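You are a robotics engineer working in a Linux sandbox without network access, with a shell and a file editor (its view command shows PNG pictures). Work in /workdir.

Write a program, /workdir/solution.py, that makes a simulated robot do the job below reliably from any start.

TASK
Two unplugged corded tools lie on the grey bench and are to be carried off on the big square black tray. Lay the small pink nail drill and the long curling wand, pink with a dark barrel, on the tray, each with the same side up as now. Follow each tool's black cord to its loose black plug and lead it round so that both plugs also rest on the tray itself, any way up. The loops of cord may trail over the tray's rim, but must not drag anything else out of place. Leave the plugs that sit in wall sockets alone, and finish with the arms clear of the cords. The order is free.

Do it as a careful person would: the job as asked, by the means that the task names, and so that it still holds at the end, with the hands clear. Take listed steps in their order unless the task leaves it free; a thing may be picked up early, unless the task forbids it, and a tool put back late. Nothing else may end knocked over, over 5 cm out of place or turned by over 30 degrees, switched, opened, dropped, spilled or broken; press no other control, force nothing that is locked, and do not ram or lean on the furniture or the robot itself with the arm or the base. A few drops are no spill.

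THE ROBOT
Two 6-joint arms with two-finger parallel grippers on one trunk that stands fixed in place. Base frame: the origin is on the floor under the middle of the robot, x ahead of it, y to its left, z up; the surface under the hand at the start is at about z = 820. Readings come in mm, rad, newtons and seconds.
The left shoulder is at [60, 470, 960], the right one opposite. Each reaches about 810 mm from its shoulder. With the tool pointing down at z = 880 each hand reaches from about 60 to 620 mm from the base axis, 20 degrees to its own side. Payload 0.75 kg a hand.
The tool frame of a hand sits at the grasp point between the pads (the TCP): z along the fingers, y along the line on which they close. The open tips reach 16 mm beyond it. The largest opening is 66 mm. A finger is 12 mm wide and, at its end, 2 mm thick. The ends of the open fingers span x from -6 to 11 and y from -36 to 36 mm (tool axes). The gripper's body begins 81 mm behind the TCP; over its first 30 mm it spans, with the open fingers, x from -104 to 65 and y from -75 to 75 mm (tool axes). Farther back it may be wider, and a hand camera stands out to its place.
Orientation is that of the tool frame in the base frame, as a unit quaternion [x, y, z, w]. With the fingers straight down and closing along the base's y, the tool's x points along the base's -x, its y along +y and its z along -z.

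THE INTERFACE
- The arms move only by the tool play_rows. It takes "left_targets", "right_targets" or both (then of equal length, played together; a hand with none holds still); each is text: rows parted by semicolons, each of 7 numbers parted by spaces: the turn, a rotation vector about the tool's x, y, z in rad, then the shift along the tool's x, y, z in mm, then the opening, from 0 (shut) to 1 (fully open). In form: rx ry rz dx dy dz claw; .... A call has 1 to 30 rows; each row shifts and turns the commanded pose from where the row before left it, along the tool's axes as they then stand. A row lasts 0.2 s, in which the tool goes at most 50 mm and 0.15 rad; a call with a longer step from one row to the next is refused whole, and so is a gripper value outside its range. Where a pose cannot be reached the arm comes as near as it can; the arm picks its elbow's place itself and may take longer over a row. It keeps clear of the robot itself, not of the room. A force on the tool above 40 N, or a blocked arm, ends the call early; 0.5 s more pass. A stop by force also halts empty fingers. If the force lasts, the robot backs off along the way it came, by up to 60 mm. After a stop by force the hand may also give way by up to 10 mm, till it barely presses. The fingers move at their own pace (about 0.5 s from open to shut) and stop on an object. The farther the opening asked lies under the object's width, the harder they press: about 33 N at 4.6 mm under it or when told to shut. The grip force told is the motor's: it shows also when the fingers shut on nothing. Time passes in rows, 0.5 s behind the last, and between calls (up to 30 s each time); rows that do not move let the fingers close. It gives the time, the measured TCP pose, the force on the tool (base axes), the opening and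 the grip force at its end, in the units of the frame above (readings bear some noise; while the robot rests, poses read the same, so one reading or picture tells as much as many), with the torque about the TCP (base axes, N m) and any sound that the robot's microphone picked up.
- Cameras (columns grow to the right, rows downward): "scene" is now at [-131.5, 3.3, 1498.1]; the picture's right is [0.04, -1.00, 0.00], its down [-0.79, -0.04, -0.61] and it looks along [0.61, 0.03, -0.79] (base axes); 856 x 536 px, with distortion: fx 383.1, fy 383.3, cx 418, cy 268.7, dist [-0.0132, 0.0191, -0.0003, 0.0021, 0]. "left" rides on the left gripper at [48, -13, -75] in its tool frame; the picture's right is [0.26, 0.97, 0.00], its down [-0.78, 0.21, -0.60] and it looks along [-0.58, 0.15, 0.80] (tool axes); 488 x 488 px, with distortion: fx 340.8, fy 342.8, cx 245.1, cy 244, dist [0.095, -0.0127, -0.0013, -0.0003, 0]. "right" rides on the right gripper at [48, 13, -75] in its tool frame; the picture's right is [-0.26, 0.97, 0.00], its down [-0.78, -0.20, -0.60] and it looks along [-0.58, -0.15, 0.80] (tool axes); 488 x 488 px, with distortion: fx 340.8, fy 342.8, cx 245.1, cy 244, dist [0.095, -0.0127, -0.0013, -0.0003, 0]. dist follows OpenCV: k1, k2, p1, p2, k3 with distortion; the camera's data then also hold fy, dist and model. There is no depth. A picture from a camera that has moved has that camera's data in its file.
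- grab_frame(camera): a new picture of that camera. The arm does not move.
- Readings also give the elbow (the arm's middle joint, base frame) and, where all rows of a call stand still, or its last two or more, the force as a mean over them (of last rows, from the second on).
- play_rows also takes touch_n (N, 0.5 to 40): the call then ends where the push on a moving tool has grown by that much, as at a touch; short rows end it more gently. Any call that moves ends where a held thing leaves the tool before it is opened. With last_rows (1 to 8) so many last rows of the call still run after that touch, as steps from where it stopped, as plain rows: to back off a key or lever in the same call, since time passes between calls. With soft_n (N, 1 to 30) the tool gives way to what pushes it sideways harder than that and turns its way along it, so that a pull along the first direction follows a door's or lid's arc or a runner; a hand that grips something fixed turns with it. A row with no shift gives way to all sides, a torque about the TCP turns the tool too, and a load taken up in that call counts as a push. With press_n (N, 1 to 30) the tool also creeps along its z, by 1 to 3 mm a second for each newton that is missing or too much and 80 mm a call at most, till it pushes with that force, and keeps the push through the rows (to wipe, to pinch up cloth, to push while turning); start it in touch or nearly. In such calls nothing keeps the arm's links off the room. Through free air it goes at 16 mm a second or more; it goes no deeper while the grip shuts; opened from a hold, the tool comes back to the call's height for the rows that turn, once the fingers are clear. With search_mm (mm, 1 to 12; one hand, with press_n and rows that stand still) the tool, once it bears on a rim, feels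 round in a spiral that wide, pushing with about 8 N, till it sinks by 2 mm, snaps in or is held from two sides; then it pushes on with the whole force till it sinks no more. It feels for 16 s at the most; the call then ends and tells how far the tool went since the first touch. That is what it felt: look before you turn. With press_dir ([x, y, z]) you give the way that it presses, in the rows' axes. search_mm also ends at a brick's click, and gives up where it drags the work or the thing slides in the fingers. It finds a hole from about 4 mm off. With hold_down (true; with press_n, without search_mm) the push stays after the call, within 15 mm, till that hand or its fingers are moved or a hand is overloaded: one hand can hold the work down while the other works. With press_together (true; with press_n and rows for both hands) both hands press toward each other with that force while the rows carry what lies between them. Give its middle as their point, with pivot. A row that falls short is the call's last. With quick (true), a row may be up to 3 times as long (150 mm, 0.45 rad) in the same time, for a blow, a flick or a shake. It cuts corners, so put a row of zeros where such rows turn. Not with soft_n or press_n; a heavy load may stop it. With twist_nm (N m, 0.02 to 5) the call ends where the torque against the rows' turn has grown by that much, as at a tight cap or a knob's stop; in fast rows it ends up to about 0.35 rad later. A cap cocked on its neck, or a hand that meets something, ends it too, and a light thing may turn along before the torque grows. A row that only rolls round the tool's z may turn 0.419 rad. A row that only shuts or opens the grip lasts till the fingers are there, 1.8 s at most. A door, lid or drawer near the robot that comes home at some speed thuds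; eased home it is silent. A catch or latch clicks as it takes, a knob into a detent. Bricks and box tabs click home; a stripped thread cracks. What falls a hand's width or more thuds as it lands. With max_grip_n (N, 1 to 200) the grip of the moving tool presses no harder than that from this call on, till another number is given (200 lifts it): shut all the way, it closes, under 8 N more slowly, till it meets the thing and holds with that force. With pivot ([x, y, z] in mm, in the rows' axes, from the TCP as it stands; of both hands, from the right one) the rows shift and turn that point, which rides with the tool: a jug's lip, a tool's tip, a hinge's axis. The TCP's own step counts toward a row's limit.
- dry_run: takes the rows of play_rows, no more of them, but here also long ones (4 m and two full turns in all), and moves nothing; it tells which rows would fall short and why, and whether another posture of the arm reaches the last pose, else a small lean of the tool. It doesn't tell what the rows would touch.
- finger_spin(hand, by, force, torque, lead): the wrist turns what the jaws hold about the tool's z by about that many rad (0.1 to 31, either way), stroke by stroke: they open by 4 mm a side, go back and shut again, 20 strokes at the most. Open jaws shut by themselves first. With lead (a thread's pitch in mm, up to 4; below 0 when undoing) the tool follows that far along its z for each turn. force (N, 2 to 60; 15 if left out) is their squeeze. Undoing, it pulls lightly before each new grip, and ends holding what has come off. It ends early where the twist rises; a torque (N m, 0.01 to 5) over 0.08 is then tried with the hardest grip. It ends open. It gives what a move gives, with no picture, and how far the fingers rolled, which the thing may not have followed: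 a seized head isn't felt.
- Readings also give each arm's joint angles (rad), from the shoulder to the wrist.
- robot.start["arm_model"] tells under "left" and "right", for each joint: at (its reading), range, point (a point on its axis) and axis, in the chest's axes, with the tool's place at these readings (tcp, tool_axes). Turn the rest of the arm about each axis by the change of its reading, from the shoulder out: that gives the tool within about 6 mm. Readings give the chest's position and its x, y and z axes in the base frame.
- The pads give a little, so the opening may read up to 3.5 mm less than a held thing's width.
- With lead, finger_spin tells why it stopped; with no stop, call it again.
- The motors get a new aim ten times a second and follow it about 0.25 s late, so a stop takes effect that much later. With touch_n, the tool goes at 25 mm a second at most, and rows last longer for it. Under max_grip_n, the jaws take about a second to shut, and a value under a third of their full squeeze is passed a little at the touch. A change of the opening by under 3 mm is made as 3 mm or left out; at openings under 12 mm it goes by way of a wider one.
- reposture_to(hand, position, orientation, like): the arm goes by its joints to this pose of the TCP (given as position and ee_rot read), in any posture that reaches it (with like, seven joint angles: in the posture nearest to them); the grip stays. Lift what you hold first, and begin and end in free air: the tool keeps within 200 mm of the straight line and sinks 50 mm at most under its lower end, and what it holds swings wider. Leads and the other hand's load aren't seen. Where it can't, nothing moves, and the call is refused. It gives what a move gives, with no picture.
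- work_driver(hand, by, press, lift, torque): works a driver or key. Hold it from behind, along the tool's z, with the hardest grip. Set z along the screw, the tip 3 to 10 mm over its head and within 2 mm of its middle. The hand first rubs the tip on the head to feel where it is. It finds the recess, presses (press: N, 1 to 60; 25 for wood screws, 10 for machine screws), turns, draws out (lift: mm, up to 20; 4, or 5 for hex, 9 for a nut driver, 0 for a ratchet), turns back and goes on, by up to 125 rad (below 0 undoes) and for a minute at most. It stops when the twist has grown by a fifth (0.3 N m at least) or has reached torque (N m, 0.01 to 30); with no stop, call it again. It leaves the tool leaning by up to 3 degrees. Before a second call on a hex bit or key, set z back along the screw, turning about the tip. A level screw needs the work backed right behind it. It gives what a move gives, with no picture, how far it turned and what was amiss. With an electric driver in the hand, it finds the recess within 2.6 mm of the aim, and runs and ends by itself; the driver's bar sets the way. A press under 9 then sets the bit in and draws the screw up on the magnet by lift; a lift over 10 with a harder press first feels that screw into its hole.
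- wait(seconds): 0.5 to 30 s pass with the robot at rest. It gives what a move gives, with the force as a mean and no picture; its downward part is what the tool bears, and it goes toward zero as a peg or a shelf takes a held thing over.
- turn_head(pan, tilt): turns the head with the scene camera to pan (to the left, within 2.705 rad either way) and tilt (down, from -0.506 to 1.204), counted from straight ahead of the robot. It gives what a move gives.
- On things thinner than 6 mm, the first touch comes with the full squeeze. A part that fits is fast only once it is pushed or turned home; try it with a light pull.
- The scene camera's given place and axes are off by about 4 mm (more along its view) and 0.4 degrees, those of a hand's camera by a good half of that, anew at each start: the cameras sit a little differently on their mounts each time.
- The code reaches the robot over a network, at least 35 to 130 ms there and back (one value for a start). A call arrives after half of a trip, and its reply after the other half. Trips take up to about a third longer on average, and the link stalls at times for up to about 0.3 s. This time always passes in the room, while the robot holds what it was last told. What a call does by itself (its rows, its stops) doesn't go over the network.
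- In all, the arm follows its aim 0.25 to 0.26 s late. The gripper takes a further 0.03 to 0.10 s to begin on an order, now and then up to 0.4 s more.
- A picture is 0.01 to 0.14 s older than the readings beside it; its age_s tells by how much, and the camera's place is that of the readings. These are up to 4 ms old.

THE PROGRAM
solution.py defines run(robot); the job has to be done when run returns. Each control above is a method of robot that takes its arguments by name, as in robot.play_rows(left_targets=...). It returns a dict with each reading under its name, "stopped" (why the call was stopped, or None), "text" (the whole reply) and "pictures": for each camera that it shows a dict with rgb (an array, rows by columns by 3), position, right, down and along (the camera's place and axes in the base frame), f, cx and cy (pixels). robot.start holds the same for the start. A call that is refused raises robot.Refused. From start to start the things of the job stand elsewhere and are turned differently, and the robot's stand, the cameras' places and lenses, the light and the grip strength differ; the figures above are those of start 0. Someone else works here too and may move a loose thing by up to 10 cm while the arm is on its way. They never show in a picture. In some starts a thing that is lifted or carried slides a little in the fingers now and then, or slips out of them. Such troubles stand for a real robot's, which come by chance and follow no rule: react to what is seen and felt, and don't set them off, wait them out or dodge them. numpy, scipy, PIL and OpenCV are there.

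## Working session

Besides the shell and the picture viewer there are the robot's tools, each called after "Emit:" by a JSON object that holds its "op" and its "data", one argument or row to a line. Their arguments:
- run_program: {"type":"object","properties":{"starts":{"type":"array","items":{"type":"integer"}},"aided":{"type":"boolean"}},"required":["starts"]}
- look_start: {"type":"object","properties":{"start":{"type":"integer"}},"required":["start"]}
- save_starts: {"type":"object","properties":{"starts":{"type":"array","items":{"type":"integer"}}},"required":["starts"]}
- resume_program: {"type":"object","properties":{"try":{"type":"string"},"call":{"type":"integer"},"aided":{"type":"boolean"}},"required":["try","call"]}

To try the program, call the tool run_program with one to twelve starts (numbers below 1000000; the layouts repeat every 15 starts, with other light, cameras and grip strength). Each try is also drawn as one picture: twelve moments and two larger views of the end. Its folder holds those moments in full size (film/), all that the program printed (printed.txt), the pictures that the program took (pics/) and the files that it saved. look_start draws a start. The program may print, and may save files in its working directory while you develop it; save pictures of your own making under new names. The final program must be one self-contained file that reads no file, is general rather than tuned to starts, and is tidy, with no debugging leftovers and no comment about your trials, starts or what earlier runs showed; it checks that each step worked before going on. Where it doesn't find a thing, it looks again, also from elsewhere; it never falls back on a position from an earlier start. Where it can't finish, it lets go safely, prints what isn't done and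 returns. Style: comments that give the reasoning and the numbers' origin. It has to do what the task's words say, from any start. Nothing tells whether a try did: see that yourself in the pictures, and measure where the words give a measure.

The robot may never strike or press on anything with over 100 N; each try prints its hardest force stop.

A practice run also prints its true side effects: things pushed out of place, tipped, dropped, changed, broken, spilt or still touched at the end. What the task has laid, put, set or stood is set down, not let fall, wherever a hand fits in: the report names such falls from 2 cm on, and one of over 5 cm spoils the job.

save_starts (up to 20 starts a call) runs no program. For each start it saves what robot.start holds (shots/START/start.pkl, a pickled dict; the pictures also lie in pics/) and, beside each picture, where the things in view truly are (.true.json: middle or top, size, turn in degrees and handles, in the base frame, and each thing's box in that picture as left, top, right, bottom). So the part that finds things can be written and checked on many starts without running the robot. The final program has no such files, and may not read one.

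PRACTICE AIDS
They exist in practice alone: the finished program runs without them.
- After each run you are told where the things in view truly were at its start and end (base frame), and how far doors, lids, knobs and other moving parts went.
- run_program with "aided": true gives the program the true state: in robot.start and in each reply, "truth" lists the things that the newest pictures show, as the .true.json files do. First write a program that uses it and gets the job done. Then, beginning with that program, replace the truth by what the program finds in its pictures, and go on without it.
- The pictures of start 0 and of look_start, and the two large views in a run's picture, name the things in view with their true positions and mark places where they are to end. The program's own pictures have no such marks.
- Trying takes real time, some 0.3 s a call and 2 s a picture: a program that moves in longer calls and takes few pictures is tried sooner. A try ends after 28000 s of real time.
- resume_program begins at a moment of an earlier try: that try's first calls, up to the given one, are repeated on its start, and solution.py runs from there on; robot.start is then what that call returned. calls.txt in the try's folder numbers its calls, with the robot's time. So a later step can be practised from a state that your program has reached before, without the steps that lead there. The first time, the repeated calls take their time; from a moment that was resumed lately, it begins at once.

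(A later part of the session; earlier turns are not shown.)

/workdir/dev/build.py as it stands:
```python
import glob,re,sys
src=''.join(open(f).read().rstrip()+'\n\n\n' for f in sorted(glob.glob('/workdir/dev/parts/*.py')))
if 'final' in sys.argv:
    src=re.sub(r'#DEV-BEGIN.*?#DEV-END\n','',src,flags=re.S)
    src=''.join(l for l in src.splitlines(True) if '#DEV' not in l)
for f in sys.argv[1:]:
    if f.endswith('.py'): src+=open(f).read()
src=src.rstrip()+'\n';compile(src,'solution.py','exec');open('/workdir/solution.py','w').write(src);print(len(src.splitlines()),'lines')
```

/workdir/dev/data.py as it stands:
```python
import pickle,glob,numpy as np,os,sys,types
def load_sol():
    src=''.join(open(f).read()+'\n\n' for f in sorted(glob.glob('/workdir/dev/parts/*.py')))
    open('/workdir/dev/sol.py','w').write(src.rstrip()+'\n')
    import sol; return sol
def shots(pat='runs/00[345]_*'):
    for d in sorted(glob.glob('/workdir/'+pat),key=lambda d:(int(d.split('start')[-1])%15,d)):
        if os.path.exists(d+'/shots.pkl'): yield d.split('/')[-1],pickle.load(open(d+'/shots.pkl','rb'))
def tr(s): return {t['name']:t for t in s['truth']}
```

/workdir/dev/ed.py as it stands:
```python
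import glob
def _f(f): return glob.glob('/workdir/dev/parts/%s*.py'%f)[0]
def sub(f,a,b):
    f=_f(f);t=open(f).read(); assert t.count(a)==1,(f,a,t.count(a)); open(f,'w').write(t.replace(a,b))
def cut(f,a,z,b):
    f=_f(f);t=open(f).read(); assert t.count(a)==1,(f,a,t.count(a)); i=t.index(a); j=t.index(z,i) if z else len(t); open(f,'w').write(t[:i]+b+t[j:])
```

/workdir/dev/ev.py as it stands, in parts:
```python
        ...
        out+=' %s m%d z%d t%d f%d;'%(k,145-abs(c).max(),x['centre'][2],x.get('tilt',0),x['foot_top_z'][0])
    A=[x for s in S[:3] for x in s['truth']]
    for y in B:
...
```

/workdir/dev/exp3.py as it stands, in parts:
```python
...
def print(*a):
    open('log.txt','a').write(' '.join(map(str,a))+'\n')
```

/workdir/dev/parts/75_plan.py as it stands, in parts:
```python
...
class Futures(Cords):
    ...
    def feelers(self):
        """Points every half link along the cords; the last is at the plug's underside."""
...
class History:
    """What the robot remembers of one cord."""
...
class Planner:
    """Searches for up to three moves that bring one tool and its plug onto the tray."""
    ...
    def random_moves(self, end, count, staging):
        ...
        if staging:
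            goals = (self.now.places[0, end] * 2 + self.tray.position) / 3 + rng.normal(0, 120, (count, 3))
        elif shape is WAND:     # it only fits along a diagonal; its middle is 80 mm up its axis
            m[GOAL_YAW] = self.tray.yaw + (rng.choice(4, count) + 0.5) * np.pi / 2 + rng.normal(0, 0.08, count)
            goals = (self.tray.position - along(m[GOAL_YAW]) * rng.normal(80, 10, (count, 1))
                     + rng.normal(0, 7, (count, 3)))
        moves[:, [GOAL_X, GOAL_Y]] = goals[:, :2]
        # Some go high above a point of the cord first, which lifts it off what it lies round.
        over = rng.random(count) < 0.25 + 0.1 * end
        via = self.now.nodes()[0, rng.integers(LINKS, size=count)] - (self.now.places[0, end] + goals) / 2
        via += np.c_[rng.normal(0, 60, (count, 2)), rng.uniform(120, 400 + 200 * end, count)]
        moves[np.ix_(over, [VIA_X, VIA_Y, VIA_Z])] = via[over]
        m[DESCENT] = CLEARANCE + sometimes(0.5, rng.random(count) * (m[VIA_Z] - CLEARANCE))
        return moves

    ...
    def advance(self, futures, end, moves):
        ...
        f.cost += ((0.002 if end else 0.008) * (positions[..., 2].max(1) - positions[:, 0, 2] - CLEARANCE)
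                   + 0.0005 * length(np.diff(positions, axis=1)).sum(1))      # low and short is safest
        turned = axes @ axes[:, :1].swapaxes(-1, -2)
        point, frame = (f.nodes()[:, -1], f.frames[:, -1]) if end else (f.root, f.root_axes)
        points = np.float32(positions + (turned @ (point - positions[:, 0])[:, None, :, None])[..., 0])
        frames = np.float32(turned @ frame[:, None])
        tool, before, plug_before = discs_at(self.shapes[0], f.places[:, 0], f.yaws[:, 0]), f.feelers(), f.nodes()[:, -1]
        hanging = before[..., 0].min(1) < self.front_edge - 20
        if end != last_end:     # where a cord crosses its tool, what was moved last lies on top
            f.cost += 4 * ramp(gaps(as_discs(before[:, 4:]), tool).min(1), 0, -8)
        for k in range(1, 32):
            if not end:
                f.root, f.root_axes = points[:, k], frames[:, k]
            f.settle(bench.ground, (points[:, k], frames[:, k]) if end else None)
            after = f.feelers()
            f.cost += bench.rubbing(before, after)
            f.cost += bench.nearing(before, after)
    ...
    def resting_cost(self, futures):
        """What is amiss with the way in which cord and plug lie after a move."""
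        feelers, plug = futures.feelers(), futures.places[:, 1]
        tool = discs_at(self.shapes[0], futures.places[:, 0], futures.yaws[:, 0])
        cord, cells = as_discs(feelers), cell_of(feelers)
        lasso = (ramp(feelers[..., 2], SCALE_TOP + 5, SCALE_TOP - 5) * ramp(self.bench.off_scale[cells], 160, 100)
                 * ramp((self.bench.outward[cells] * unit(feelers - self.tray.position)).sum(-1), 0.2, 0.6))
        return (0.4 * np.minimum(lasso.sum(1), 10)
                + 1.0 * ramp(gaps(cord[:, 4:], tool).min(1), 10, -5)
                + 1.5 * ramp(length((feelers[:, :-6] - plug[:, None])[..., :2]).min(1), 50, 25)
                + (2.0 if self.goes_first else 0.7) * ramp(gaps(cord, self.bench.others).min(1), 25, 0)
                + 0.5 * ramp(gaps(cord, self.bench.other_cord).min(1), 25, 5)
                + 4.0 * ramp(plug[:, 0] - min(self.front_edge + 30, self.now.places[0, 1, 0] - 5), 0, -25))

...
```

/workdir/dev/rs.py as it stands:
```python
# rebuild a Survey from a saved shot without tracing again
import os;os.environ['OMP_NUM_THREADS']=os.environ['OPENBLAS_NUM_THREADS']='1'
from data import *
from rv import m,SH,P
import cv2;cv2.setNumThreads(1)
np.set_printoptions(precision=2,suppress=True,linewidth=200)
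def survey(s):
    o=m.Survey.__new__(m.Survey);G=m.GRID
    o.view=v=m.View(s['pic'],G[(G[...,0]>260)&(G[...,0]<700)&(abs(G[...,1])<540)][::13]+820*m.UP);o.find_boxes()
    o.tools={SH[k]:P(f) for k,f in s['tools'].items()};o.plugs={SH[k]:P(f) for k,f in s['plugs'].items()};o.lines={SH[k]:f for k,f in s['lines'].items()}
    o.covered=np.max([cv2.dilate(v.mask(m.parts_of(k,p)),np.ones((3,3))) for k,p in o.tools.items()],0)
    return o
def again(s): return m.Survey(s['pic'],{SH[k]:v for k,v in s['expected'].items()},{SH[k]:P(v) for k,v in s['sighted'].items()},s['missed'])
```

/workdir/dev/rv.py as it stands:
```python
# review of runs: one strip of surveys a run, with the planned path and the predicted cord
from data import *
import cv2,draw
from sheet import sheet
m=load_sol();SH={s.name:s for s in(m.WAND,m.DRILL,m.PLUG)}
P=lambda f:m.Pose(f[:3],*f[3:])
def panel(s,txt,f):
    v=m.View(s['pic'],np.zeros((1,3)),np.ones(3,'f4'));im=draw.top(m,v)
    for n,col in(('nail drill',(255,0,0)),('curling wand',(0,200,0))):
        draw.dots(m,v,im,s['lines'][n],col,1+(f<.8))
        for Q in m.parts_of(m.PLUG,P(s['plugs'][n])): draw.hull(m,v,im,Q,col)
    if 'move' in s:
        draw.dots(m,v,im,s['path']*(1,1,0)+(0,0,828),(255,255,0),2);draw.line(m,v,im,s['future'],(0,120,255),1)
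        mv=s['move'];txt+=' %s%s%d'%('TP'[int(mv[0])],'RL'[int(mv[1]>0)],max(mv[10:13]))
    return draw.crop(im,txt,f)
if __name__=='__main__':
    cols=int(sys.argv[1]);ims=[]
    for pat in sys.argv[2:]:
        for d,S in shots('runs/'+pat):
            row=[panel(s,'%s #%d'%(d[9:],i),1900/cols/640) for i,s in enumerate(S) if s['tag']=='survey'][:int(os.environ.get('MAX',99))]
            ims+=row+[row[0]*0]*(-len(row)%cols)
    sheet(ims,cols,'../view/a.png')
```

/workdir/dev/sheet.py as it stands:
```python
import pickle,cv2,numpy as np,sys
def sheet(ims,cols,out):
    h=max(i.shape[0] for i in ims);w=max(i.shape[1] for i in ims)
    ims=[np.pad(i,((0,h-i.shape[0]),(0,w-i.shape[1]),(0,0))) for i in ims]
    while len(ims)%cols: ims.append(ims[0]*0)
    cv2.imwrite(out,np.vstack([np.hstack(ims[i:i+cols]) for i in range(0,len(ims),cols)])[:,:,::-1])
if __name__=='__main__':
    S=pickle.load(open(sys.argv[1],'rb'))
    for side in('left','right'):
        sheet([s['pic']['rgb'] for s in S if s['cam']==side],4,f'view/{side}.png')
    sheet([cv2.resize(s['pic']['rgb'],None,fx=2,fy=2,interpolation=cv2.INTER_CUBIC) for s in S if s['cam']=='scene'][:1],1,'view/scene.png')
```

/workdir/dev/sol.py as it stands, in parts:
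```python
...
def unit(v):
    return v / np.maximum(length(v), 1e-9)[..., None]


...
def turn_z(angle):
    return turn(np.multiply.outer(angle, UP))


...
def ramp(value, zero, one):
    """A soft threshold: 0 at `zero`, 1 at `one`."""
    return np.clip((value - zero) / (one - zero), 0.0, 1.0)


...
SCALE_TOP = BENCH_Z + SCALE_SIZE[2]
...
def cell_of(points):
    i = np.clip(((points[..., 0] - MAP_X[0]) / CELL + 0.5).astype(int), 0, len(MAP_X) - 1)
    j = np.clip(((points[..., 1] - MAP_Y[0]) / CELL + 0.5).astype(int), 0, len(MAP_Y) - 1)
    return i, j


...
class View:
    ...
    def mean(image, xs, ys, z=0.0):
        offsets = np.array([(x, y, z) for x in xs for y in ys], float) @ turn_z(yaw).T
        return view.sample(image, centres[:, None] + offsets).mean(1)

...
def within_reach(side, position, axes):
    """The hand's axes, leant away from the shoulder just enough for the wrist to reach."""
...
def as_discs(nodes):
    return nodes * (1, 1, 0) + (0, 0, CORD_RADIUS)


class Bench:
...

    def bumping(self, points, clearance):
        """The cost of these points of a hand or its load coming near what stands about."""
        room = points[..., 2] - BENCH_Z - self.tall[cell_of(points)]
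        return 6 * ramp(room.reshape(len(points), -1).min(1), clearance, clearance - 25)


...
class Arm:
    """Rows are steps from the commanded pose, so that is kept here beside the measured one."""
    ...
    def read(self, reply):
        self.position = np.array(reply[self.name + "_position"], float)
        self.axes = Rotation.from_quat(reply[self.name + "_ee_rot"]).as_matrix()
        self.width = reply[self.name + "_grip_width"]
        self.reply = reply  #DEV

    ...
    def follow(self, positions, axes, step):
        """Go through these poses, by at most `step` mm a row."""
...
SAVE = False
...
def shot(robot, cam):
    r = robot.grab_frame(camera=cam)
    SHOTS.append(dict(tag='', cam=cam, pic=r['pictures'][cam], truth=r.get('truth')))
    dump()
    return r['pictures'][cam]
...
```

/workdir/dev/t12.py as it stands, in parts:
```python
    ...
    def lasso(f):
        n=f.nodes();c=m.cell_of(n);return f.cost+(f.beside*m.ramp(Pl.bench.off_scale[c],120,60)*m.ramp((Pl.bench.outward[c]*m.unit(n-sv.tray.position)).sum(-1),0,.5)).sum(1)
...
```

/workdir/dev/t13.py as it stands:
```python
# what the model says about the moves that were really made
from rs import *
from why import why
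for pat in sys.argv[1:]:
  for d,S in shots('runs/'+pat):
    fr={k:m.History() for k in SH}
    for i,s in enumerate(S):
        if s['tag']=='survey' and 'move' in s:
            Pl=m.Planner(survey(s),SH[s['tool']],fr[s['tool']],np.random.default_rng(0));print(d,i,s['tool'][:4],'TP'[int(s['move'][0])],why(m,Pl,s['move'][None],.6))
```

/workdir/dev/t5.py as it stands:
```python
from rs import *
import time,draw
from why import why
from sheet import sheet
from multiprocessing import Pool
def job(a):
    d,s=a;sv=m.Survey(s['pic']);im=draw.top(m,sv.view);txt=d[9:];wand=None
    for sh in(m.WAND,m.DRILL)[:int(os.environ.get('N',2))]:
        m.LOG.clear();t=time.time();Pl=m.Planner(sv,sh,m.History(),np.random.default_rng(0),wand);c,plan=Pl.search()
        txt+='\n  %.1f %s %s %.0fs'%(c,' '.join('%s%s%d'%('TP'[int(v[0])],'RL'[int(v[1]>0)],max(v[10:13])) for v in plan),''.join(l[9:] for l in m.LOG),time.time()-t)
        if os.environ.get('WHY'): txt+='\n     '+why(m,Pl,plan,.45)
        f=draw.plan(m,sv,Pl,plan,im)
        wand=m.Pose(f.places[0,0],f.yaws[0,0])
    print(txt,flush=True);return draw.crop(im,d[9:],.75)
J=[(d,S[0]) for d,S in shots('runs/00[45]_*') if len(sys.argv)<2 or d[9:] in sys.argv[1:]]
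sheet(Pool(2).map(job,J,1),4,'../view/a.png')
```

View /workdir/view/a.png

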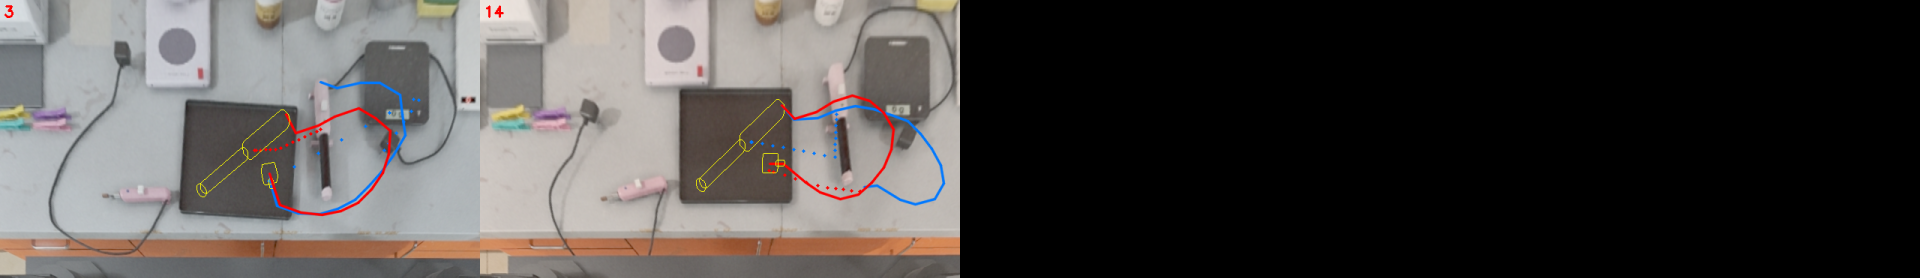

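```bash
cd /workdir/dev && cat > e1.py <<'E'
from ed import *
cut('75','''        cord, cells = as_discs(feelers)''','''                + 1.0 *''','''        cord = as_discs(feelers)
        return (4.0 * self.bench.lasso(feelers)
''')
sub('70','''    def bumping(''','''    def lasso(self, cords):
        """How surely each cord lies round the scale, as seen from the tray."""
        cells = cell_of(cords)
        beyond = (self.outward[cells] * unit(cords - self.survey.tray.position)).sum(-1)
        return ramp((ramp(cords[..., 2] - SCALE_TOP, 5, -5) * ramp(self.off_scale[cells], 160, 100)
                     * ramp(beyond, 0.2, 0.6)).mean(-1), 0.0, 0.2)

    def bumping(''')
sub('75','''        if end != last_end:''','''        if not end:     # only the plug can be lifted high enough to take a loop off the scale
            f.cost += 8 * bench.lasso(before)
        if end != last_end:''')
sub('75','''        over = rng.random(count) < 0.25 + 0.1 * end
''','''        over = rng.random(count) < 0.15 + end * (0.15 + 0.65 * self.bench.lasso(self.now.feelers()))
''')
sub('75','rng.uniform(120, 400 + 200 * end, count)','rng.uniform(120 + 60 * end, 300 + 300 * end, count)')
E
python e1.py && python build.py; cat > t14.py <<'E'
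from rs import *
for d,S in shots('runs/00[89]*'):
    print(d[9:],[round(float((lambda P:P.bench.lasso(P.now.feelers())[0])(m.Planner(survey(s),m.WAND,m.History(),0))),2) for s in [s for s in S if s['tag']=='survey'][:2]],end=' ')
E
python t14.py; time N=1 WHY=1 python t5.py 3 14
```

```text
1814 lines
0 [0.22, 0.0] 15 [0.21, 0.0] 1 [0.0, 0.0] 16 [0.01, 0.0] 2 [0.0, 0.0] 3 [1.0, 1.0] 18 [1.0, 1.0] 4 [0.0, 0.0] 5 [0.0, 0.0] 6 [0.24, 0.03] 7 [0.0, 0.0] 23 [0.0, 0.0] 25 [0.21, 0.0] 26 [0.93, 0.0] 27 [0.0, 0.0] 28 [0.0, 0.02] 29 [1.0, 1.0] 3
  10.6 PR483 TR69  [(16.1, [1, 0])] [(10.9, [1, 0])] [(10.6, [1, 0])] 252s
     9.6 miss [0. 0.] 0 adva:((0.002 if end else 0.008) * (posi=1.5; 0 adva:bench.nearing(before, after)=1.7; 0 rele:(futures.energy() / 5e4) ** 2=0.9; 1 hand:((roll / limits[0]) ** 2).sum(1) *=1.0
14
  15.7 PR436 TR158  [(25.4, [1, 0])] [(16.7, [1, 0])] [(15.7, [1, 0])] 320s
     14.7 miss [0. 0.] 0 adva:((0.002 if end else 0.008) * (posi=1.4; 0 adva:bench.rubbing(before, after)=2.0; 0 adva:0.02 * (low * length(after - befor=0.9; 0 rele:(futures.energy() / 5e4) ** 2=0.7; 0 rest:rest=1.6; 1 hand:strain(moves[:, SIDE, None], posit=0.7; 1 hand:((roll / limits[0]) ** 2).sum(1) *=1.2; 1 adva:((0.002 if end else 0.008) * (posi=1.0; 1 adva:8 * bench.lasso(before)=1.8
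real	5m28.758s
user	8m44.851s
sys	0m37.417s
```

View /workdir/view/a.png

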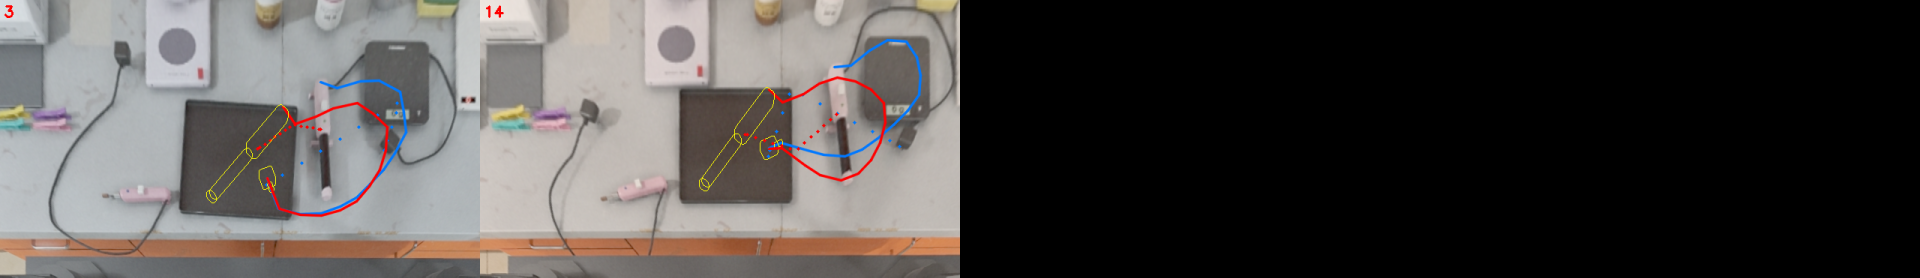

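```bash
cd /workdir/dev && python -c "
from ed import *
sub('70','.mean(-1), 0.0, 0.2)','.mean(-1), 0.18, 0.33)')" && python build.py && python t14.py && python - <<'E'
t=open('/workdir/dev/ev.py').read()
i=t.index("    A=[x for s in S[:3]")
t=t[:i]+'''    A=[x for s in S for x in s['truth']];mx=[x for x in A if x['name']=='colour mixer switch'][0]['centre'];o=np.round((np.array(mx[:2])-(604,43))/50)*50
    home={'sectioning clip':[(480,445,-93),(508,445,-91),(480,555,-92),(508,555,-85)],'colour scale':[(590,-475,-90)]};t0=tr(V[0])['serving tray'];home['serving tray']=[(*(t0['centre'][:2]-o),t0['yaw'])]
    for y in B:
        if y['name'] in home:
            x=min(home[y['name']],key=lambda x:np.linalg.norm(x[:2]+o-y['centre'][:2]))
            dd=np.linalg.norm(x[:2]+o-y['centre'][:2]);da=(y['yaw']-x[2]+180)%360-180
            if dd>8 or abs(da)>5 or y.get('tilt',0)>10: out+=' [%s %dmm %d° t%d]'%(y['name'].split()[1],dd,da,y.get('tilt',0))
    print(out)
'''
open('/workdir/dev/ev.py','w').write(t)
E
```

```text
1814 lines
0 [0.0, 0.0] 15 [0.0, 0.0] 1 [0.0, 0.0] 16 [0.0, 0.0] 2 [0.0, 0.0] 3 [1.0, 1.0] 18 [1.0, 1.0] 4 [0.0, 0.0] 5 [0.0, 0.0] 6 [0.0, 0.0] 7 [0.0, 0.0] 23 [0.0, 0.0] 25 [0.0, 0.0] 26 [0.04, 0.0] 27 [0.0, 0.0] 28 [0.0, 0.0] 29 [1.0, 1.0] 
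```

Emit:
{"op": "run_program", "data": {
  "starts": [33,44,38,42],
  "aided": true
}}

```text
start 33: the program ran to its end; ended at 253 s after 75 calls; force stops 0; side effects: scale was pushed out of place; picture: runs/010_start33/film.png
truly, at the start (base frame, mm): nail drill middle [341.0, 296.0, 834.0], turned 92.0 degrees; serving tray middle [439.0, 44.0, 827.0], turned 177.0 degrees; curling wand middle [476.0, -178.0, 841.0], turned -87.0 degrees; curling wand plug middle [471.0, -346.0, 841.0], turned -28.0 degrees; nail drill plug middle [695.0, 342.0, 841.0], turned -94.0 degrees; nail drill switch middle [342.0, 293.0, 851.0], turned to -12.0 degrees (shut -12.0, open 12.0); curling wand switch middle [545.0, -174.0, 865.0], turned to -12.0 degrees (shut -12.0, open 12.0); nail drill bit middle [338.0, 394.0, 834.0], turned to -0.0 degrees (shut 0.0, open 360.0); nail drill cord middle [367.0, 419.0, 823.0]; colour mixer paddle middle [712.0, 205.0, 1083.0], turned to 0.0 degrees (shut 0.0, open 360.0); colour scale tare button middle [554.0, -430.0, 839.0], slid to -0.0 (shut 0.0, open 2.0); colour mixer switch middle [654.0, 143.0, 841.0], turned to -12.0 degrees (shut -12.0, open 12.0)
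truly, at the end (base frame, mm): nail drill middle [388.0, 86.0, 838.0], turned 42.0 degrees; serving tray middle [439.0, 43.0, 827.0], turned 177.0 degrees; curling wand middle [426.0, 33.0, 845.0], turned -41.0 degrees; curling wand plug middle [455.0, -16.0, 842.0], turned -166.0 degrees; nail drill plug middle [356.0, 131.0, 845.0], turned 161.0 degrees; nail drill cord middle [370.0, 283.0, 828.0]; sectioning clip lever middle [530.0, 545.0, 832.0], turned to -0.0 degrees (shut 0.0, open 30.0); sectioning clip middle [530.0, 545.0, 821.0], turned -93.0 degrees; sectioning clip lever middle [558.0, 545.0, 832.0], turned to -0.0 degrees (shut 0.0, open 30.0); sectioning clip middle [558.0, 545.0, 821.0], turned -91.0 degrees; sectioning clip lever middle [530.0, 655.0, 832.0], turned to -0.0 degrees (shut 0.0, open 30.0); sectioning clip middle [530.0, 655.0, 821.0], turned -92.0 degrees; sectioning clip lever middle [558.0, 655.0, 832.0], turned to -0.0 degrees (shut 0.0, open 30.0); sectioning clip middle [558.0, 655.0, 821.0], turned -85.0 degrees; nail drill bit middle [461.0, 151.0, 838.0], turned to -0.0 degrees (shut 0.0, open 360.0)
truly, parts that move: nail drill switch turns from -12 (shut) to 12 (open) degrees: -12 at the start, -12 to -12 on the way, -12 at the end; curling wand switch turns from -12 (shut) to 12 (open) degrees: -12 at the start, -12 to -12 on the way, -12 at the end; nail drill bit turns from 0 (shut) to 360 (open) degrees: -0 at the start, -0 to -0 on the way, -0 at the end; colour mixer paddle turns from 0 (shut) to 360 (open) degrees: 0 at the start, 0 to 0 on the way, 0 at the end; colour scale tare button slides from 0 (shut) to 2 (open) mm: -0 at the start, -0 to -0 on the way, -0 at the end; colour mixer switch turns from -12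 (shut) to 12 (open) degrees: -12 at the start, -12 to -12 on the way, -12 at the end; sectioning clip lever turns from 0 (shut) to 30 (open) degrees: -0 at the start, -0 to -0 on the way, -0 at the end; sectioning clip lever turns from 0 (shut) to 30 (open) degrees: -0 at the start, -0 to -0 on the way, -0 at the end
Both tools and both plugs lie on the tray.

start 44: the program ran to its end; ended at 345 s after 105 calls; force stops 0; side effects: none; picture: runs/010_start44/film.png
truly, at the start (base frame, mm): nail drill middle [353.0, 254.0, 834.0], turned 105.0 degrees; serving tray middle [470.0, 0.0, 827.0], turned 0.0 degrees; curling wand middle [508.0, -273.0, 841.0], turned -84.0 degrees; curling wand plug middle [469.0, -438.0, 841.0], turned 67.0 degrees; nail drill plug middle [544.0, 376.0, 841.0], turned -113.0 degrees; nail drill switch middle [354.0, 251.0, 851.0], turned to -12.0 degrees (shut -12.0, open 12.0); nail drill bit middle [328.0, 348.0, 834.0], turned to -0.0 degrees (shut 0.0, open 360.0); nail drill cord middle [271.0, 364.0, 796.0]; curling wand switch middle [577.0, -266.0, 865.0], turned to -12.0 degrees (shut -12.0, open 12.0); colour mixer switch middle [654.0, 93.0, 841.0], turned to -12.0 degrees (shut -12.0, open 12.0); colour mixer paddle middle [712.0, 155.0, 1083.0], turned to 0.0 degrees (shut 0.0, open 360.0); sectioning clip lever middle [530.0, 495.0, 832.0], turned to -0.0 degrees (shut 0.0, open 30.0)
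truly, at the end (base frame, mm): nail drill middle [388.0, 69.0, 838.0], turned 36.0 degrees; serving tray middle [458.0, 5.0, 827.0], turned 1.0 degrees; curling wand middle [439.0, 25.0, 845.0], turned -50.0 degrees; curling wand plug middle [440.0, -53.0, 845.0], turned 72.0 degrees; nail drill plug middle [539.0, 6.0, 845.0], turned 159.0 degrees; sectioning clip lever middle [530.0, 495.0, 832.0], turned to -0.0 degrees (shut 0.0, open 30.0); sectioning clip middle [530.0, 495.0, 821.0], turned -93.0 degrees; colour scale tare button middle [554.0, -480.0, 839.0], slid to -0.0 (shut 0.0, open 2.0); sectioning clip lever middle [558.0, 495.0, 832.0], turned to -0.0 degrees (shut 0.0, open 30.0); sectioning clip lever middle [530.0, 605.0, 832.0], turned to -0.0 degrees (shut 0.0, open 30.0); sectioning clip middle [558.0, 495.0, 821.0], turned -91.0 degrees; sectioning clip middle [530.0, 605.0, 821.0], turned -92.0 degrees; sectioning clip lever middle [558.0, 605.0, 832.0], turned to -0.0 degrees (shut 0.0, open 30.0); nail drill cord middle [457.0, 227.0, 837.0]; sectioning clip middle [558.0, 605.0, 821.0], turned -85.0 degrees; colour scale middle [640.0, -425.0, 829.0], turned -90.0 degrees
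truly, parts that move: nail drill switch turns from -12 (shut) to 12 (open) degrees: -12 at the start, -12 to -12 on the way, -12 at the end; nail drill bit turns from 0 (shut) to 360 (open) degrees: -0 at the start, -0 to -0 on the way, -0 at the end; curling wand switch turns from -12 (shut) to 12 (open) degrees: -12 at the start, -12 to -12 on the way, -12 at the end; colour mixer switch turns from -12 (shut) to 12 (open) degrees: -12 at the start, -12 to -11.7 on the way, -11.8 at the end; colour mixer paddle turns from 0 (shut) to 360 (open) degrees: 0 at the start, 0 to 0 on the way, -0 at the end; sectioning clip lever turns from 0 (shut) to 30 (open) degrees: -0 at the start, -0 to -0 on the way, -0 at the end; sectioning clip lever turns from 0 (shut) to 30 (open) degrees: -0 at the start, -0 to -0 on the way, -0 at the end; sectioning clip lever turns from 0 (shut) to 30 (open) degrees: -0 at the start, -0 to -0 on the way, -0 at the end
Both tools and both plugs lie on the tray.

start 38: the program ran to its end; ended at 257 s after 74 calls; force stops 0; side effects: none; picture: runs/010_start38/film.png
truly, at the start (base frame, mm): nail drill middle [367.0, 238.0, 834.0], turned -11.0 degrees; serving tray middle [420.0, 0.0, 827.0], turned 0.0 degrees; curling wand middle [357.0, -197.0, 841.0], turned -91.0 degrees; curling wand plug middle [466.0, -303.0, 841.0], turned -171.0 degrees; nail drill plug middle [613.0, 338.0, 841.0], turned -135.0 degrees; nail drill switch middle [363.0, 238.0, 851.0], turned to -12.0 degrees (shut -12.0, open 12.0); nail drill bit middle [462.0, 219.0, 834.0], turned to 0.0 degrees (shut 0.0, open 360.0); curling wand switch middle [426.0, -199.0, 865.0], turned to -12.0 degrees (shut -12.0, open 12.0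); colour mixer paddle middle [662.0, 155.0, 1083.0], turned to 0.0 degrees (shut 0.0, open 360.0); colour mixer switch middle [604.0, 93.0, 841.0], turned to -12.0 degrees (shut -12.0, open 12.0); nail drill cord middle [410.0, 499.0, 831.0]; sectioning clip lever middle [480.0, 495.0, 832.0], turned to -0.0 degrees (shut 0.0, open 30.0); sectioning clip middle [480.0, 495.0, 821.0], turned -93.0 degrees
truly, at the end (base frame, mm): nail drill middle [428.0, 69.0, 838.0], turned -36.0 degrees; serving tray middle [420.0, 0.0, 827.0], turned 0.0 degrees; curling wand middle [418.0, -2.0, 845.0], turned -133.0 degrees; curling wand plug middle [403.0, -90.0, 845.0], turned 103.0 degrees; nail drill plug middle [503.0, 81.0, 840.0], turned 121.0 degrees; colour scale tare button middle [504.0, -480.0, 839.0], slid to -0.0 (shut 0.0, open 2.0); sectioning clip lever middle [480.0, 490.0, 832.0], turned to -0.0 degrees (shut 0.0, open 30.0); sectioning clip middle [480.0, 491.0, 821.0], turned -93.0 degrees; sectioning clip lever middle [508.0, 495.0, 832.0], turned to -0.0 degrees (shut 0.0, open 30.0); sectioning clip lever middle [480.0, 590.0, 832.0], turned to -0.0 degrees (shut 0.0, open 30.0); sectioning clip middle [508.0, 495.0, 821.0], turned -91.0 degrees; sectioning clip middle [480.0, 591.0, 821.0], turned -89.0 degrees; sectioning clip lever middle [507.0, 603.0, 832.0], turned to -0.0 degrees (shut 0.0, open 30.0); sectioning clip middle [507.0, 604.0, 821.0], turned -85.0 degrees; colour scale middle [590.0, -425.0, 829.0], turned -90.0 degrees; nail drill cord middle [561.0, 191.0, 954.0]
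truly, parts that move: nail drill switch turns from -12 (shut) to 12 (open) degrees: -12 at the start, -12 to -12 on the way, -12 at the end; nail drill bit turns from 0 (shut) to 360 (open) degrees: 0 at the start, 0 to 0 on the way, -0 at the end; curling wand switch turns from -12 (shut) to 12 (open) degrees: -12 at the start, -12 to -12 on the way, -12 at the end; colour mixer paddle turns from 0 (shut) to 360 (open) degrees: 0 at the start, 0 to 187.5 on the way, 181.7 at the end; colour mixer switch turns from -12 (shut) to 12 (open) degrees: -12 at the start, -12 to -12 on the way, -12 at the end; sectioning clip lever turns from 0 (shut) to 30 (open) degrees: -0 at the start, -0 to -0 on the way, -0 at the end; sectioning clip lever turns from 0 (shut) to 30 (open) degrees: -0 at the start, -0 to -0 on the way, -0 at the end; sectioning clip lever turns from 0 (shut) to 30 (open) degrees: -0 at the start, -0 to -0 on the way, -0 at the end
Both tools and both plugs lie on the tray.

start 42: the program ran to its end; ended at 340 s after 100 calls; force stops 0; side effects: none; picture: runs/010_start42/film.png
truly, at the start (base frame, mm): nail drill middle [430.0, 249.0, 834.0], turned 4.0 degrees; serving tray middle [470.0, 50.0, 827.0], turned 0.0 degrees; curling wand middle [376.0, -188.0, 843.0], turned 85.0 degrees; curling wand plug middle [269.0, -314.0, 841.0], turned 101.0 degrees; nail drill plug middle [489.0, 471.0, 839.0], turned 17.0 degrees; nail drill switch middle [426.0, 248.0, 851.0], turned to -12.0 degrees (shut -12.0, open 12.0); curling wand switch middle [304.0, -181.0, 860.0], turned to -12.0 degrees (shut -12.0, open 12.0); nail drill bit middle [527.0, 256.0, 834.0], turned to 0.0 degrees (shut 0.0, open 360.0); nail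 drill cord middle [554.0, 385.0, 842.0]; colour mixer switch middle [654.0, 143.0, 841.0], turned to -12.0 degrees (shut -12.0, open 12.0); colour mixer paddle middle [712.0, 205.0, 1083.0], turned to 0.0 degrees (shut 0.0, open 360.0); curling wand cord middle [231.0, -298.0, 754.0]; sectioning clip lever middle [530.0, 545.0, 832.0], turned to -0.0 degrees (shut 0.0, open 30.0); sectioning clip middle [530.0, 545.0, 821.0], turned -93.0 degrees; sectioning clip lever middle [558.0, 545.0, 832.0], turned to -0.0 degrees (shut 0.0, open 30.0); sectioning clip middle [558.0, 545.0, 821.0], turned -91.0 degrees
truly, at the end (base frame, mm): nail drill middle [428.0, 104.0, 838.0], turned 27.0 degrees; serving tray middle [470.0, 50.0, 827.0], turned 0.0 degrees; curling wand middle [468.0, 41.0, 845.0], turned 131.0 degrees; curling wand plug middle [493.0, -44.0, 845.0], turned 147.0 degrees; nail drill plug middle [375.0, 146.0, 844.0], turned 105.0 degrees; colour scale tare button middle [554.0, -430.0, 839.0], slid to -0.0 (shut 0.0, open 2.0); sectioning clip lever middle [530.0, 545.0, 832.0], turned to -0.0 degrees (shut 0.0, open 30.0); sectioning clip middle [530.0, 545.0, 821.0], turned -93.0 degrees; sectioning clip lever middle [558.0, 545.0, 832.0], turned to -0.0 degrees (shut 0.0, open 30.0); nail drill cord middle [455.0, 244.0, 842.0]; sectioning clip middle [558.0, 545.0, 821.0], turned -91.0 degrees; sectioning clip lever middle [530.0, 655.0, 832.0], turned to -0.0 degrees (shut 0.0, open 30.0); sectioning clip middle [530.0, 655.0, 821.0], turned -92.0 degrees; sectioning clip lever middle [558.0, 655.0, 832.0], turned to -0.0 degrees (shut 0.0, open 30.0); sectioning clip middle [558.0, 655.0, 821.0], turned -85.0 degrees; colour scale middle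 [640.0, -375.0, 829.0], turned -90.0 degrees
truly, parts that move: nail drill switch turns from -12 (shut) to 12 (open) degrees: -12 at the start, -12 to -12 on the way, -12 at the end; curling wand switch turns from -12 (shut) to 12 (open) degrees: -12 at the start, -12 to -12 on the way, -12 at the end; nail drill bit turns from 0 (shut) to 360 (open) degrees: 0 at the start, 0 to 0 on the way, 0 at the end; colour mixer switch turns from -12 (shut) to 12 (open) degrees: -12 at the start, -12 to -12 on the way, -12 at the end; colour mixer paddle turns from 0 (shut) to 360 (open) degrees: 0 at the start, 0 to 0 on the way, 0 at the end; sectioning clip lever turns from 0 (shut) to 30 (open) degrees: -0 at the start, -0 to -0 on the way, -0 at the end; sectioning clip lever turns from 0 (shut) to 30 (open) degrees: -0 at the start, -0 to -0 on the way, -0 at the end; sectioning clip lever turns from 0 (shut) to 30 (open) degrees: -0 at the start, -0 to -0 on the way, -0 at the end
Both tools and both plugs lie on the tray.
```

```bash
cd /workdir/dev && python ev.py '010*' && MAX=10 python rv.py 5 '010*' && python t13.py 010_start33 | head -2 | cut -c1-400; grep -A3 -m1 PLAN ../runs/010_start33/log.txt | cut -c1-200
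```

```text
33 moves 4 nograsp 0 stop 0 | W m132 z845 t0 f824; D m91 z838 t0 f824; wp m86 z842 t90 f824; dp m57 z845 t6 f822;
38 moves 4 nograsp 0 stop 0 | W m143 z845 t0 f823; D m76 z838 t0 f824; wp m55 z845 t10 f821; dp m62 z840 t45 f811; [clip 14mm 3° t0]
42 moves 5 nograsp 2 stop 0 | W m136 z845 t2 f818; D m91 z838 t0 f824; wp m51 z845 t41 f812; dp m49 z844 t29 f814;
44 moves 6 nograsp 0 stop 0 | W m124 z845 t0 f824; D m76 z838 t0 f824; wp m87 z845 t13 f820; dp m63 z845 t6 f822; [tray 13mm 1° t0]
010_start33 0 curl P 18.5 miss [1. 0.] 0 adva:((0.002 if end else 0.008) * (posi=1.5; 0 adva:bench.nearing(before, after)=1.3; 0 adva:0.02 * (low * length(after - befor=0.9; 0 rest:rest=0.8; 9 fina:0.5 * trespass.sum(1) + 2.5 * tres=3.6
010_start33 6 curl T 26.5 miss [0. 0.] 0 hand:strain(moves[:, SIDE, None], posit=1.0; 0 hand:((roll / limits[0]) ** 2).sum(1) *=0.8; 0 adva:((0.002 if end else 0.008) * (posi=1.6; 0 adva:8 * bench.lasso(before)=8.0; 0 adva:4 * ramp(gaps(as_discs(before[:, 4=4.0; 0 adva:bench.rubbing(before, after)=0.7; 0 adva:bench.nearing(before, after)=3.4; 0 adva:2 * ramp(f.shove, 400, 2400)      =5.2
PLAN curling wand 10.79 
      [   1.     -1.      0.      0.     -0.4    -0.04   -0.04  487.67  -44.81    0.85   62.95  455.64  450.2   193.51 -253.16   -0.16] 
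      [  0.    -1.     1.     0.     0.58   0.01  -0.02 499.53  90.89   3.8   97.93  88.97  62.    -3.72 -44.63   0.05]
    right 45.30 [ 426. -386.  962.] [-0.9  0.3  5.2] F [1.4, 0.3, 6.7] w 66.10 q [ 0.09 -0.09  0.    2.05  0.34  0.89 -0.98] 
```

View /workdir/view/a.png

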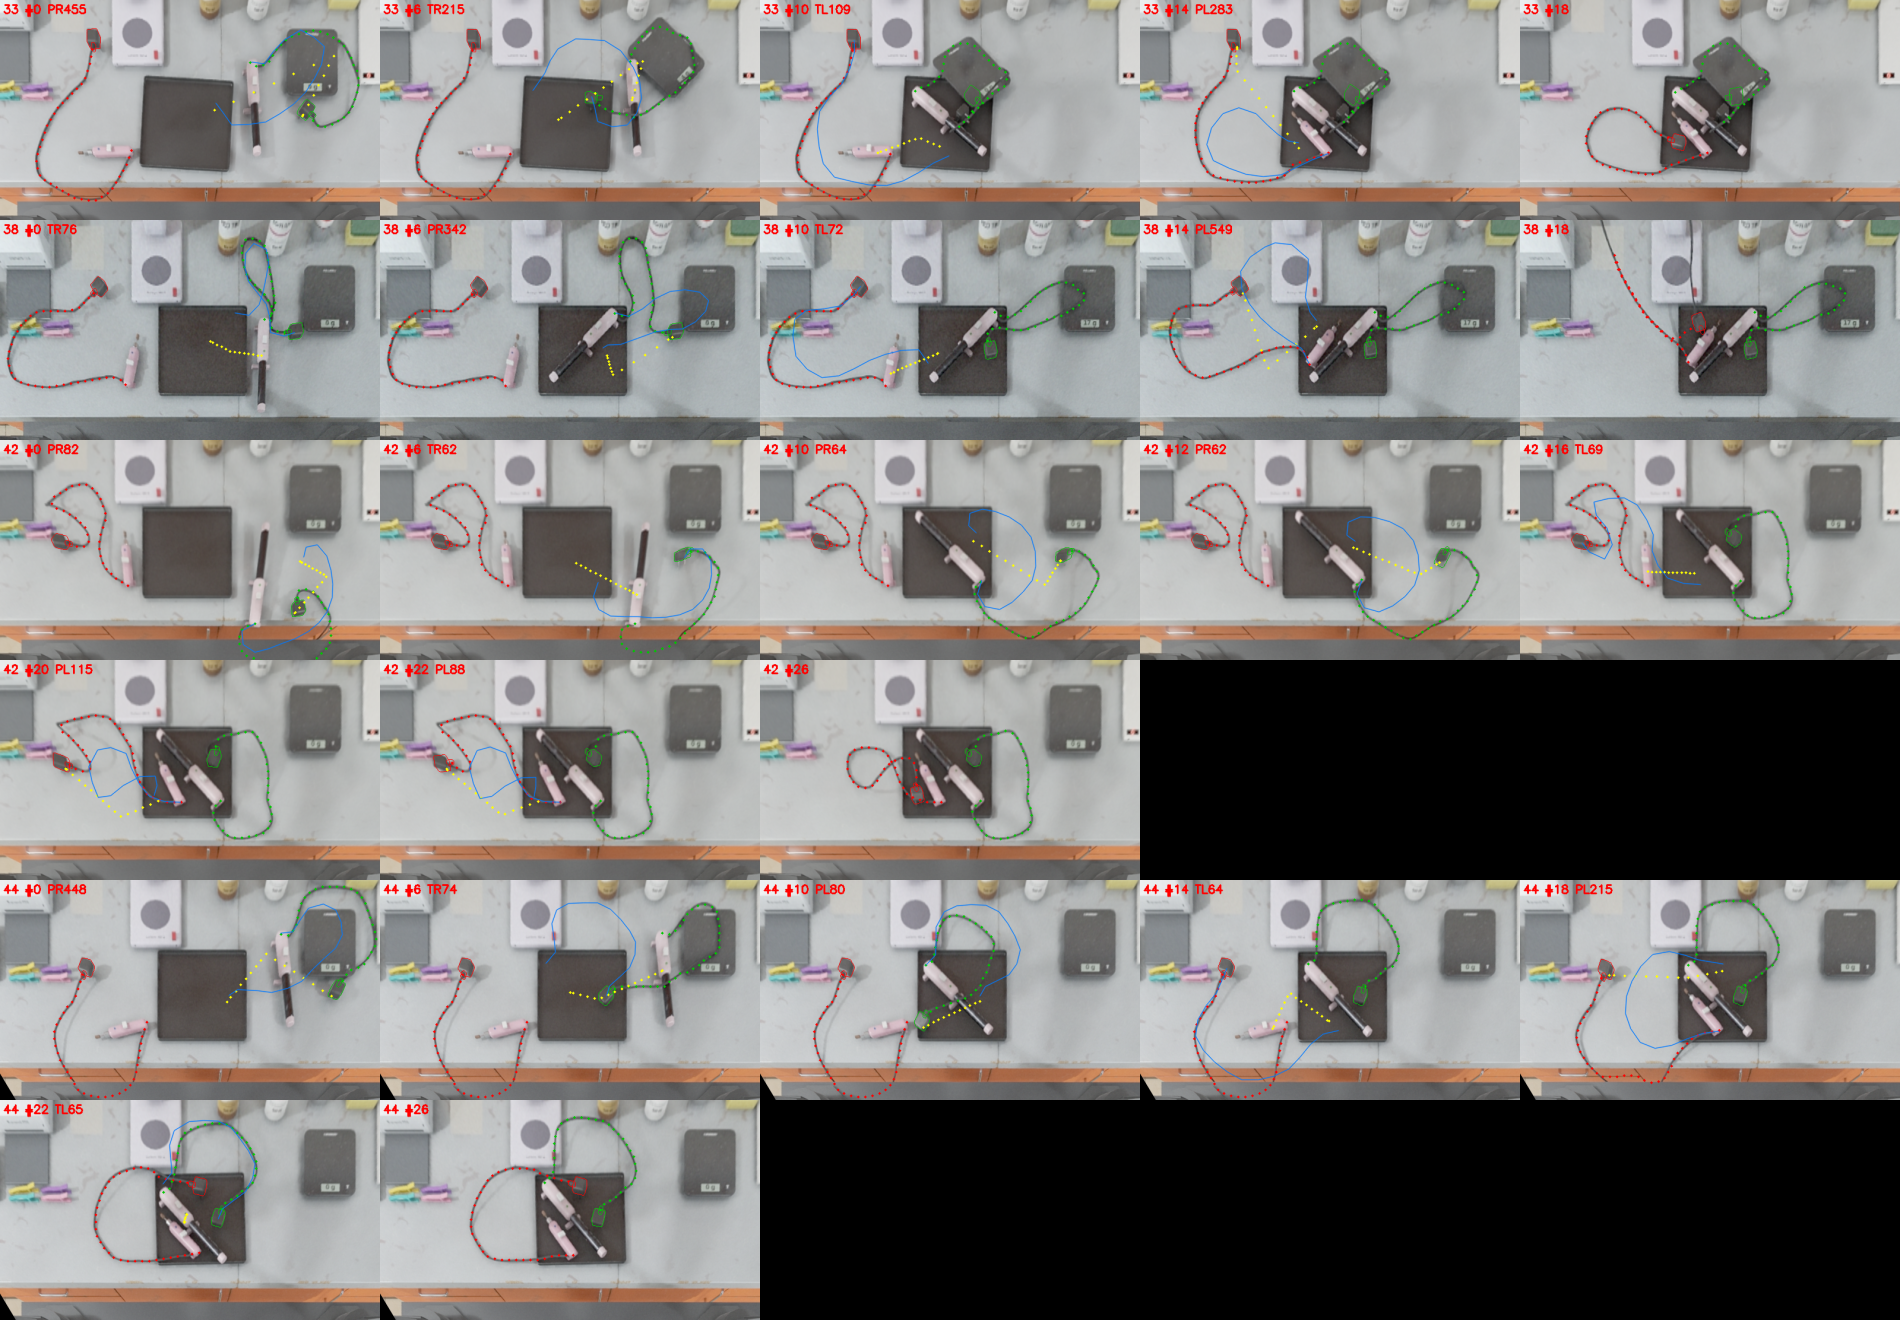

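```bash
cd /workdir/dev && head -16 ../runs/010_start33/calls.txt | cut -c1-100; cat > x1.py <<'E'
def run(robot):
    global SAVE; SAVE = True
    arm = Arm(robot, -1); arm.opening = 0.0
    robot.turn_head(pan=-0.45, tilt=0.62)
    p0, a0 = arm.aim.copy(), arm.aim_axes.copy()
    def go(p, yaw=0):
        ps = np.linspace(arm.aim, np.array(p, float), 12)[1:]
        arm.follow(ps, within_reach(-1, ps, np.repeat((turn_z(yaw) @ a0)[None], len(ps), 0)), 20)
        shot(robot, 'scene')
    for p in PATH: go(p)
PATH = [(480, -360, 1000), (600, -480, 1080), (740, -540, 1080), (760, -480, 1150), (735, -440, 1230), (700, -400, 1320), (650, -350, 1390), (560, -300, 1390)]
E
python build.py x1.py; cat > xs.py <<'E'
from data import *
import cv2
from sheet import sheet
d=sorted(glob.glob('/workdir/runs/*/shots.pkl'),key=os.path.getmtime)[-1];S=pickle.load(open(d,'rb'));ims=[]
for s in S:
    im=(255*(s['pic']['rgb']/255)**.7).astype('u1')
    if s['cam']=='scene': im=im[170:360,330:520]
    ims.append(cv2.resize(im,(380,380),interpolation=cv2.INTER_CUBIC));t=tr(s).get('colour scale');print(t and (t['centre'],t['yaw'],t.get('tilt')),end=' ')
sheet(ims,5,'../view/b.png')
E
```

```text
1 2.2 s play_rows
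2 4.5 s play_rows
3 5.7 s turn_head
4 5.7 s grab_frame
5 12.6 s grab_frame
6 12.7 s grab_frame
7 45.3 s play_rows
8 46.1 s play_rows
9 46.1 s grab_frame
10 48.8 s play_rows
11 48.9 s grab_frame
12 50.8 s play_rows
13 52.4 s play_rows
14 59.1 s play_rows
15 65.7 s play_rows
16 72.3 s play_rows
1827 lines
```

Emit:
{"op": "resume_program", "data": {
  "try": "010_start33",
  "call": 13,
  "aided": true
}}

```text
start 33: the program ran to its end; ended at 77 s after 17 calls; force stops 0; side effects: wand plug is still touched; picture: runs/011_start33/film.png
truly, at the start (base frame, mm): nail drill middle [341.0, 296.0, 834.0], turned 92.0 degrees; serving tray middle [439.0, 44.0, 827.0], turned 177.0 degrees; curling wand middle [476.0, -178.0, 841.0], turned -87.0 degrees; curling wand plug middle [471.0, -346.0, 841.0], turned -28.0 degrees; nail drill plug middle [695.0, 342.0, 841.0], turned -94.0 degrees; nail drill switch middle [342.0, 293.0, 851.0], turned to -12.0 degrees (shut -12.0, open 12.0); curling wand switch middle [545.0, -174.0, 865.0], turned to -12.0 degrees (shut -12.0, open 12.0); nail drill bit middle [338.0, 394.0, 834.0], turned to -0.0 degrees (shut 0.0, open 360.0); nail drill cord middle [367.0, 419.0, 823.0]; colour mixer paddle middle [712.0, 205.0, 1083.0], turned to 0.0 degrees (shut 0.0, open 360.0); colour scale tare button middle [554.0, -430.0, 839.0], slid to -0.0 (shut 0.0, open 2.0); colour mixer switch middle [654.0, 143.0, 841.0], turned to -12.0 degrees (shut -12.0, open 12.0)
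truly, at the end (base frame, mm): nail drill middle [341.0, 296.0, 834.0], turned 92.0 degrees; serving tray middle [439.0, 44.0, 827.0], turned 177.0 degrees; curling wand middle [476.0, -178.0, 841.0], turned -87.0 degrees; curling wand plug middle [581.0, -300.0, 1392.0], turned -54.0 degrees; nail drill plug middle [695.0, 342.0, 841.0], turned -94.0 degrees; nail drill bit middle [338.0, 394.0, 834.0], turned to -0.0 degrees (shut 0.0, open 360.0); nail drill cord middle [367.0, 419.0, 823.0]; nail drill switch middle [342.0, 293.0, 851.0], turned to -12.0 degrees (shut -12.0, open 12.0); conditioner bottle middle [893.0, -447.0, 1425.0], turned -88.0 degrees; curling wand cord middle [598.0, -340.0, 1034.0]; silver shampoo bottle middle [921.0, -366.0, 1430.0], turned -86.0 degrees; conditioner bottle middle [924.0, -284.0, 1425.0], turned -134.0 degrees; sectioning clip lever middle [530.0, 545.0, 832.0], turned to -0.0 degrees (shut 0.0, open 30.0); sectioning clip middle [530.0, 545.0, 821.0], turned -93.0 degrees; hair colour box middle [900.0, -157.0, 1378.0], turned -91.0 degrees; hair colour box middle [900.0, -157.0, 1346.0], turned -90.0 degrees
truly, parts that move: nail drill switch turns from -12 (shut) to 12 (open) degrees: -12 at the start, -12 to -12 on the way, -12 at the end; curling wand switch turns from -12 (shut) to 12 (open) degrees: -12 at the start, -12 to -12 on the way, -12 at the end; nail drill bit turns from 0 (shut) to 360 (open) degrees: -0 at the start, -0 to -0 on the way, -0 at the end; colour mixer paddle turns from 0 (shut) to 360 (open) degrees: 0 at the start, 0 to 0 on the way, 0 at the end; colour scale tare button slides from 0 (shut) to 2 (open) mm: -0 at the start, -0 to -0 on the way, -0 at the end; colour mixer switch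 turns from -12 (shut) to 12 (open) degrees: -12 at the start, -12 to -12 on the way, -12 at the end; sectioning clip lever turns from 0 (shut) to 30 (open) degrees: -0 at the start, -0 to -0 on the way, -0 at the end; sectioning clip lever turns from 0 (shut) to 30 (open) degrees: -0 at the start, -0 to -0 on the way, -0 at the end
```

```bash
cd /workdir/dev && python xs.py
```

```text
([640.0, -375.0, 829.0], -90.0, 0) ([640.0, -375.0, 829.0], -90.0, 0) ([640.0, -375.0, 829.0], -90.0, 0) None None None None None 
```

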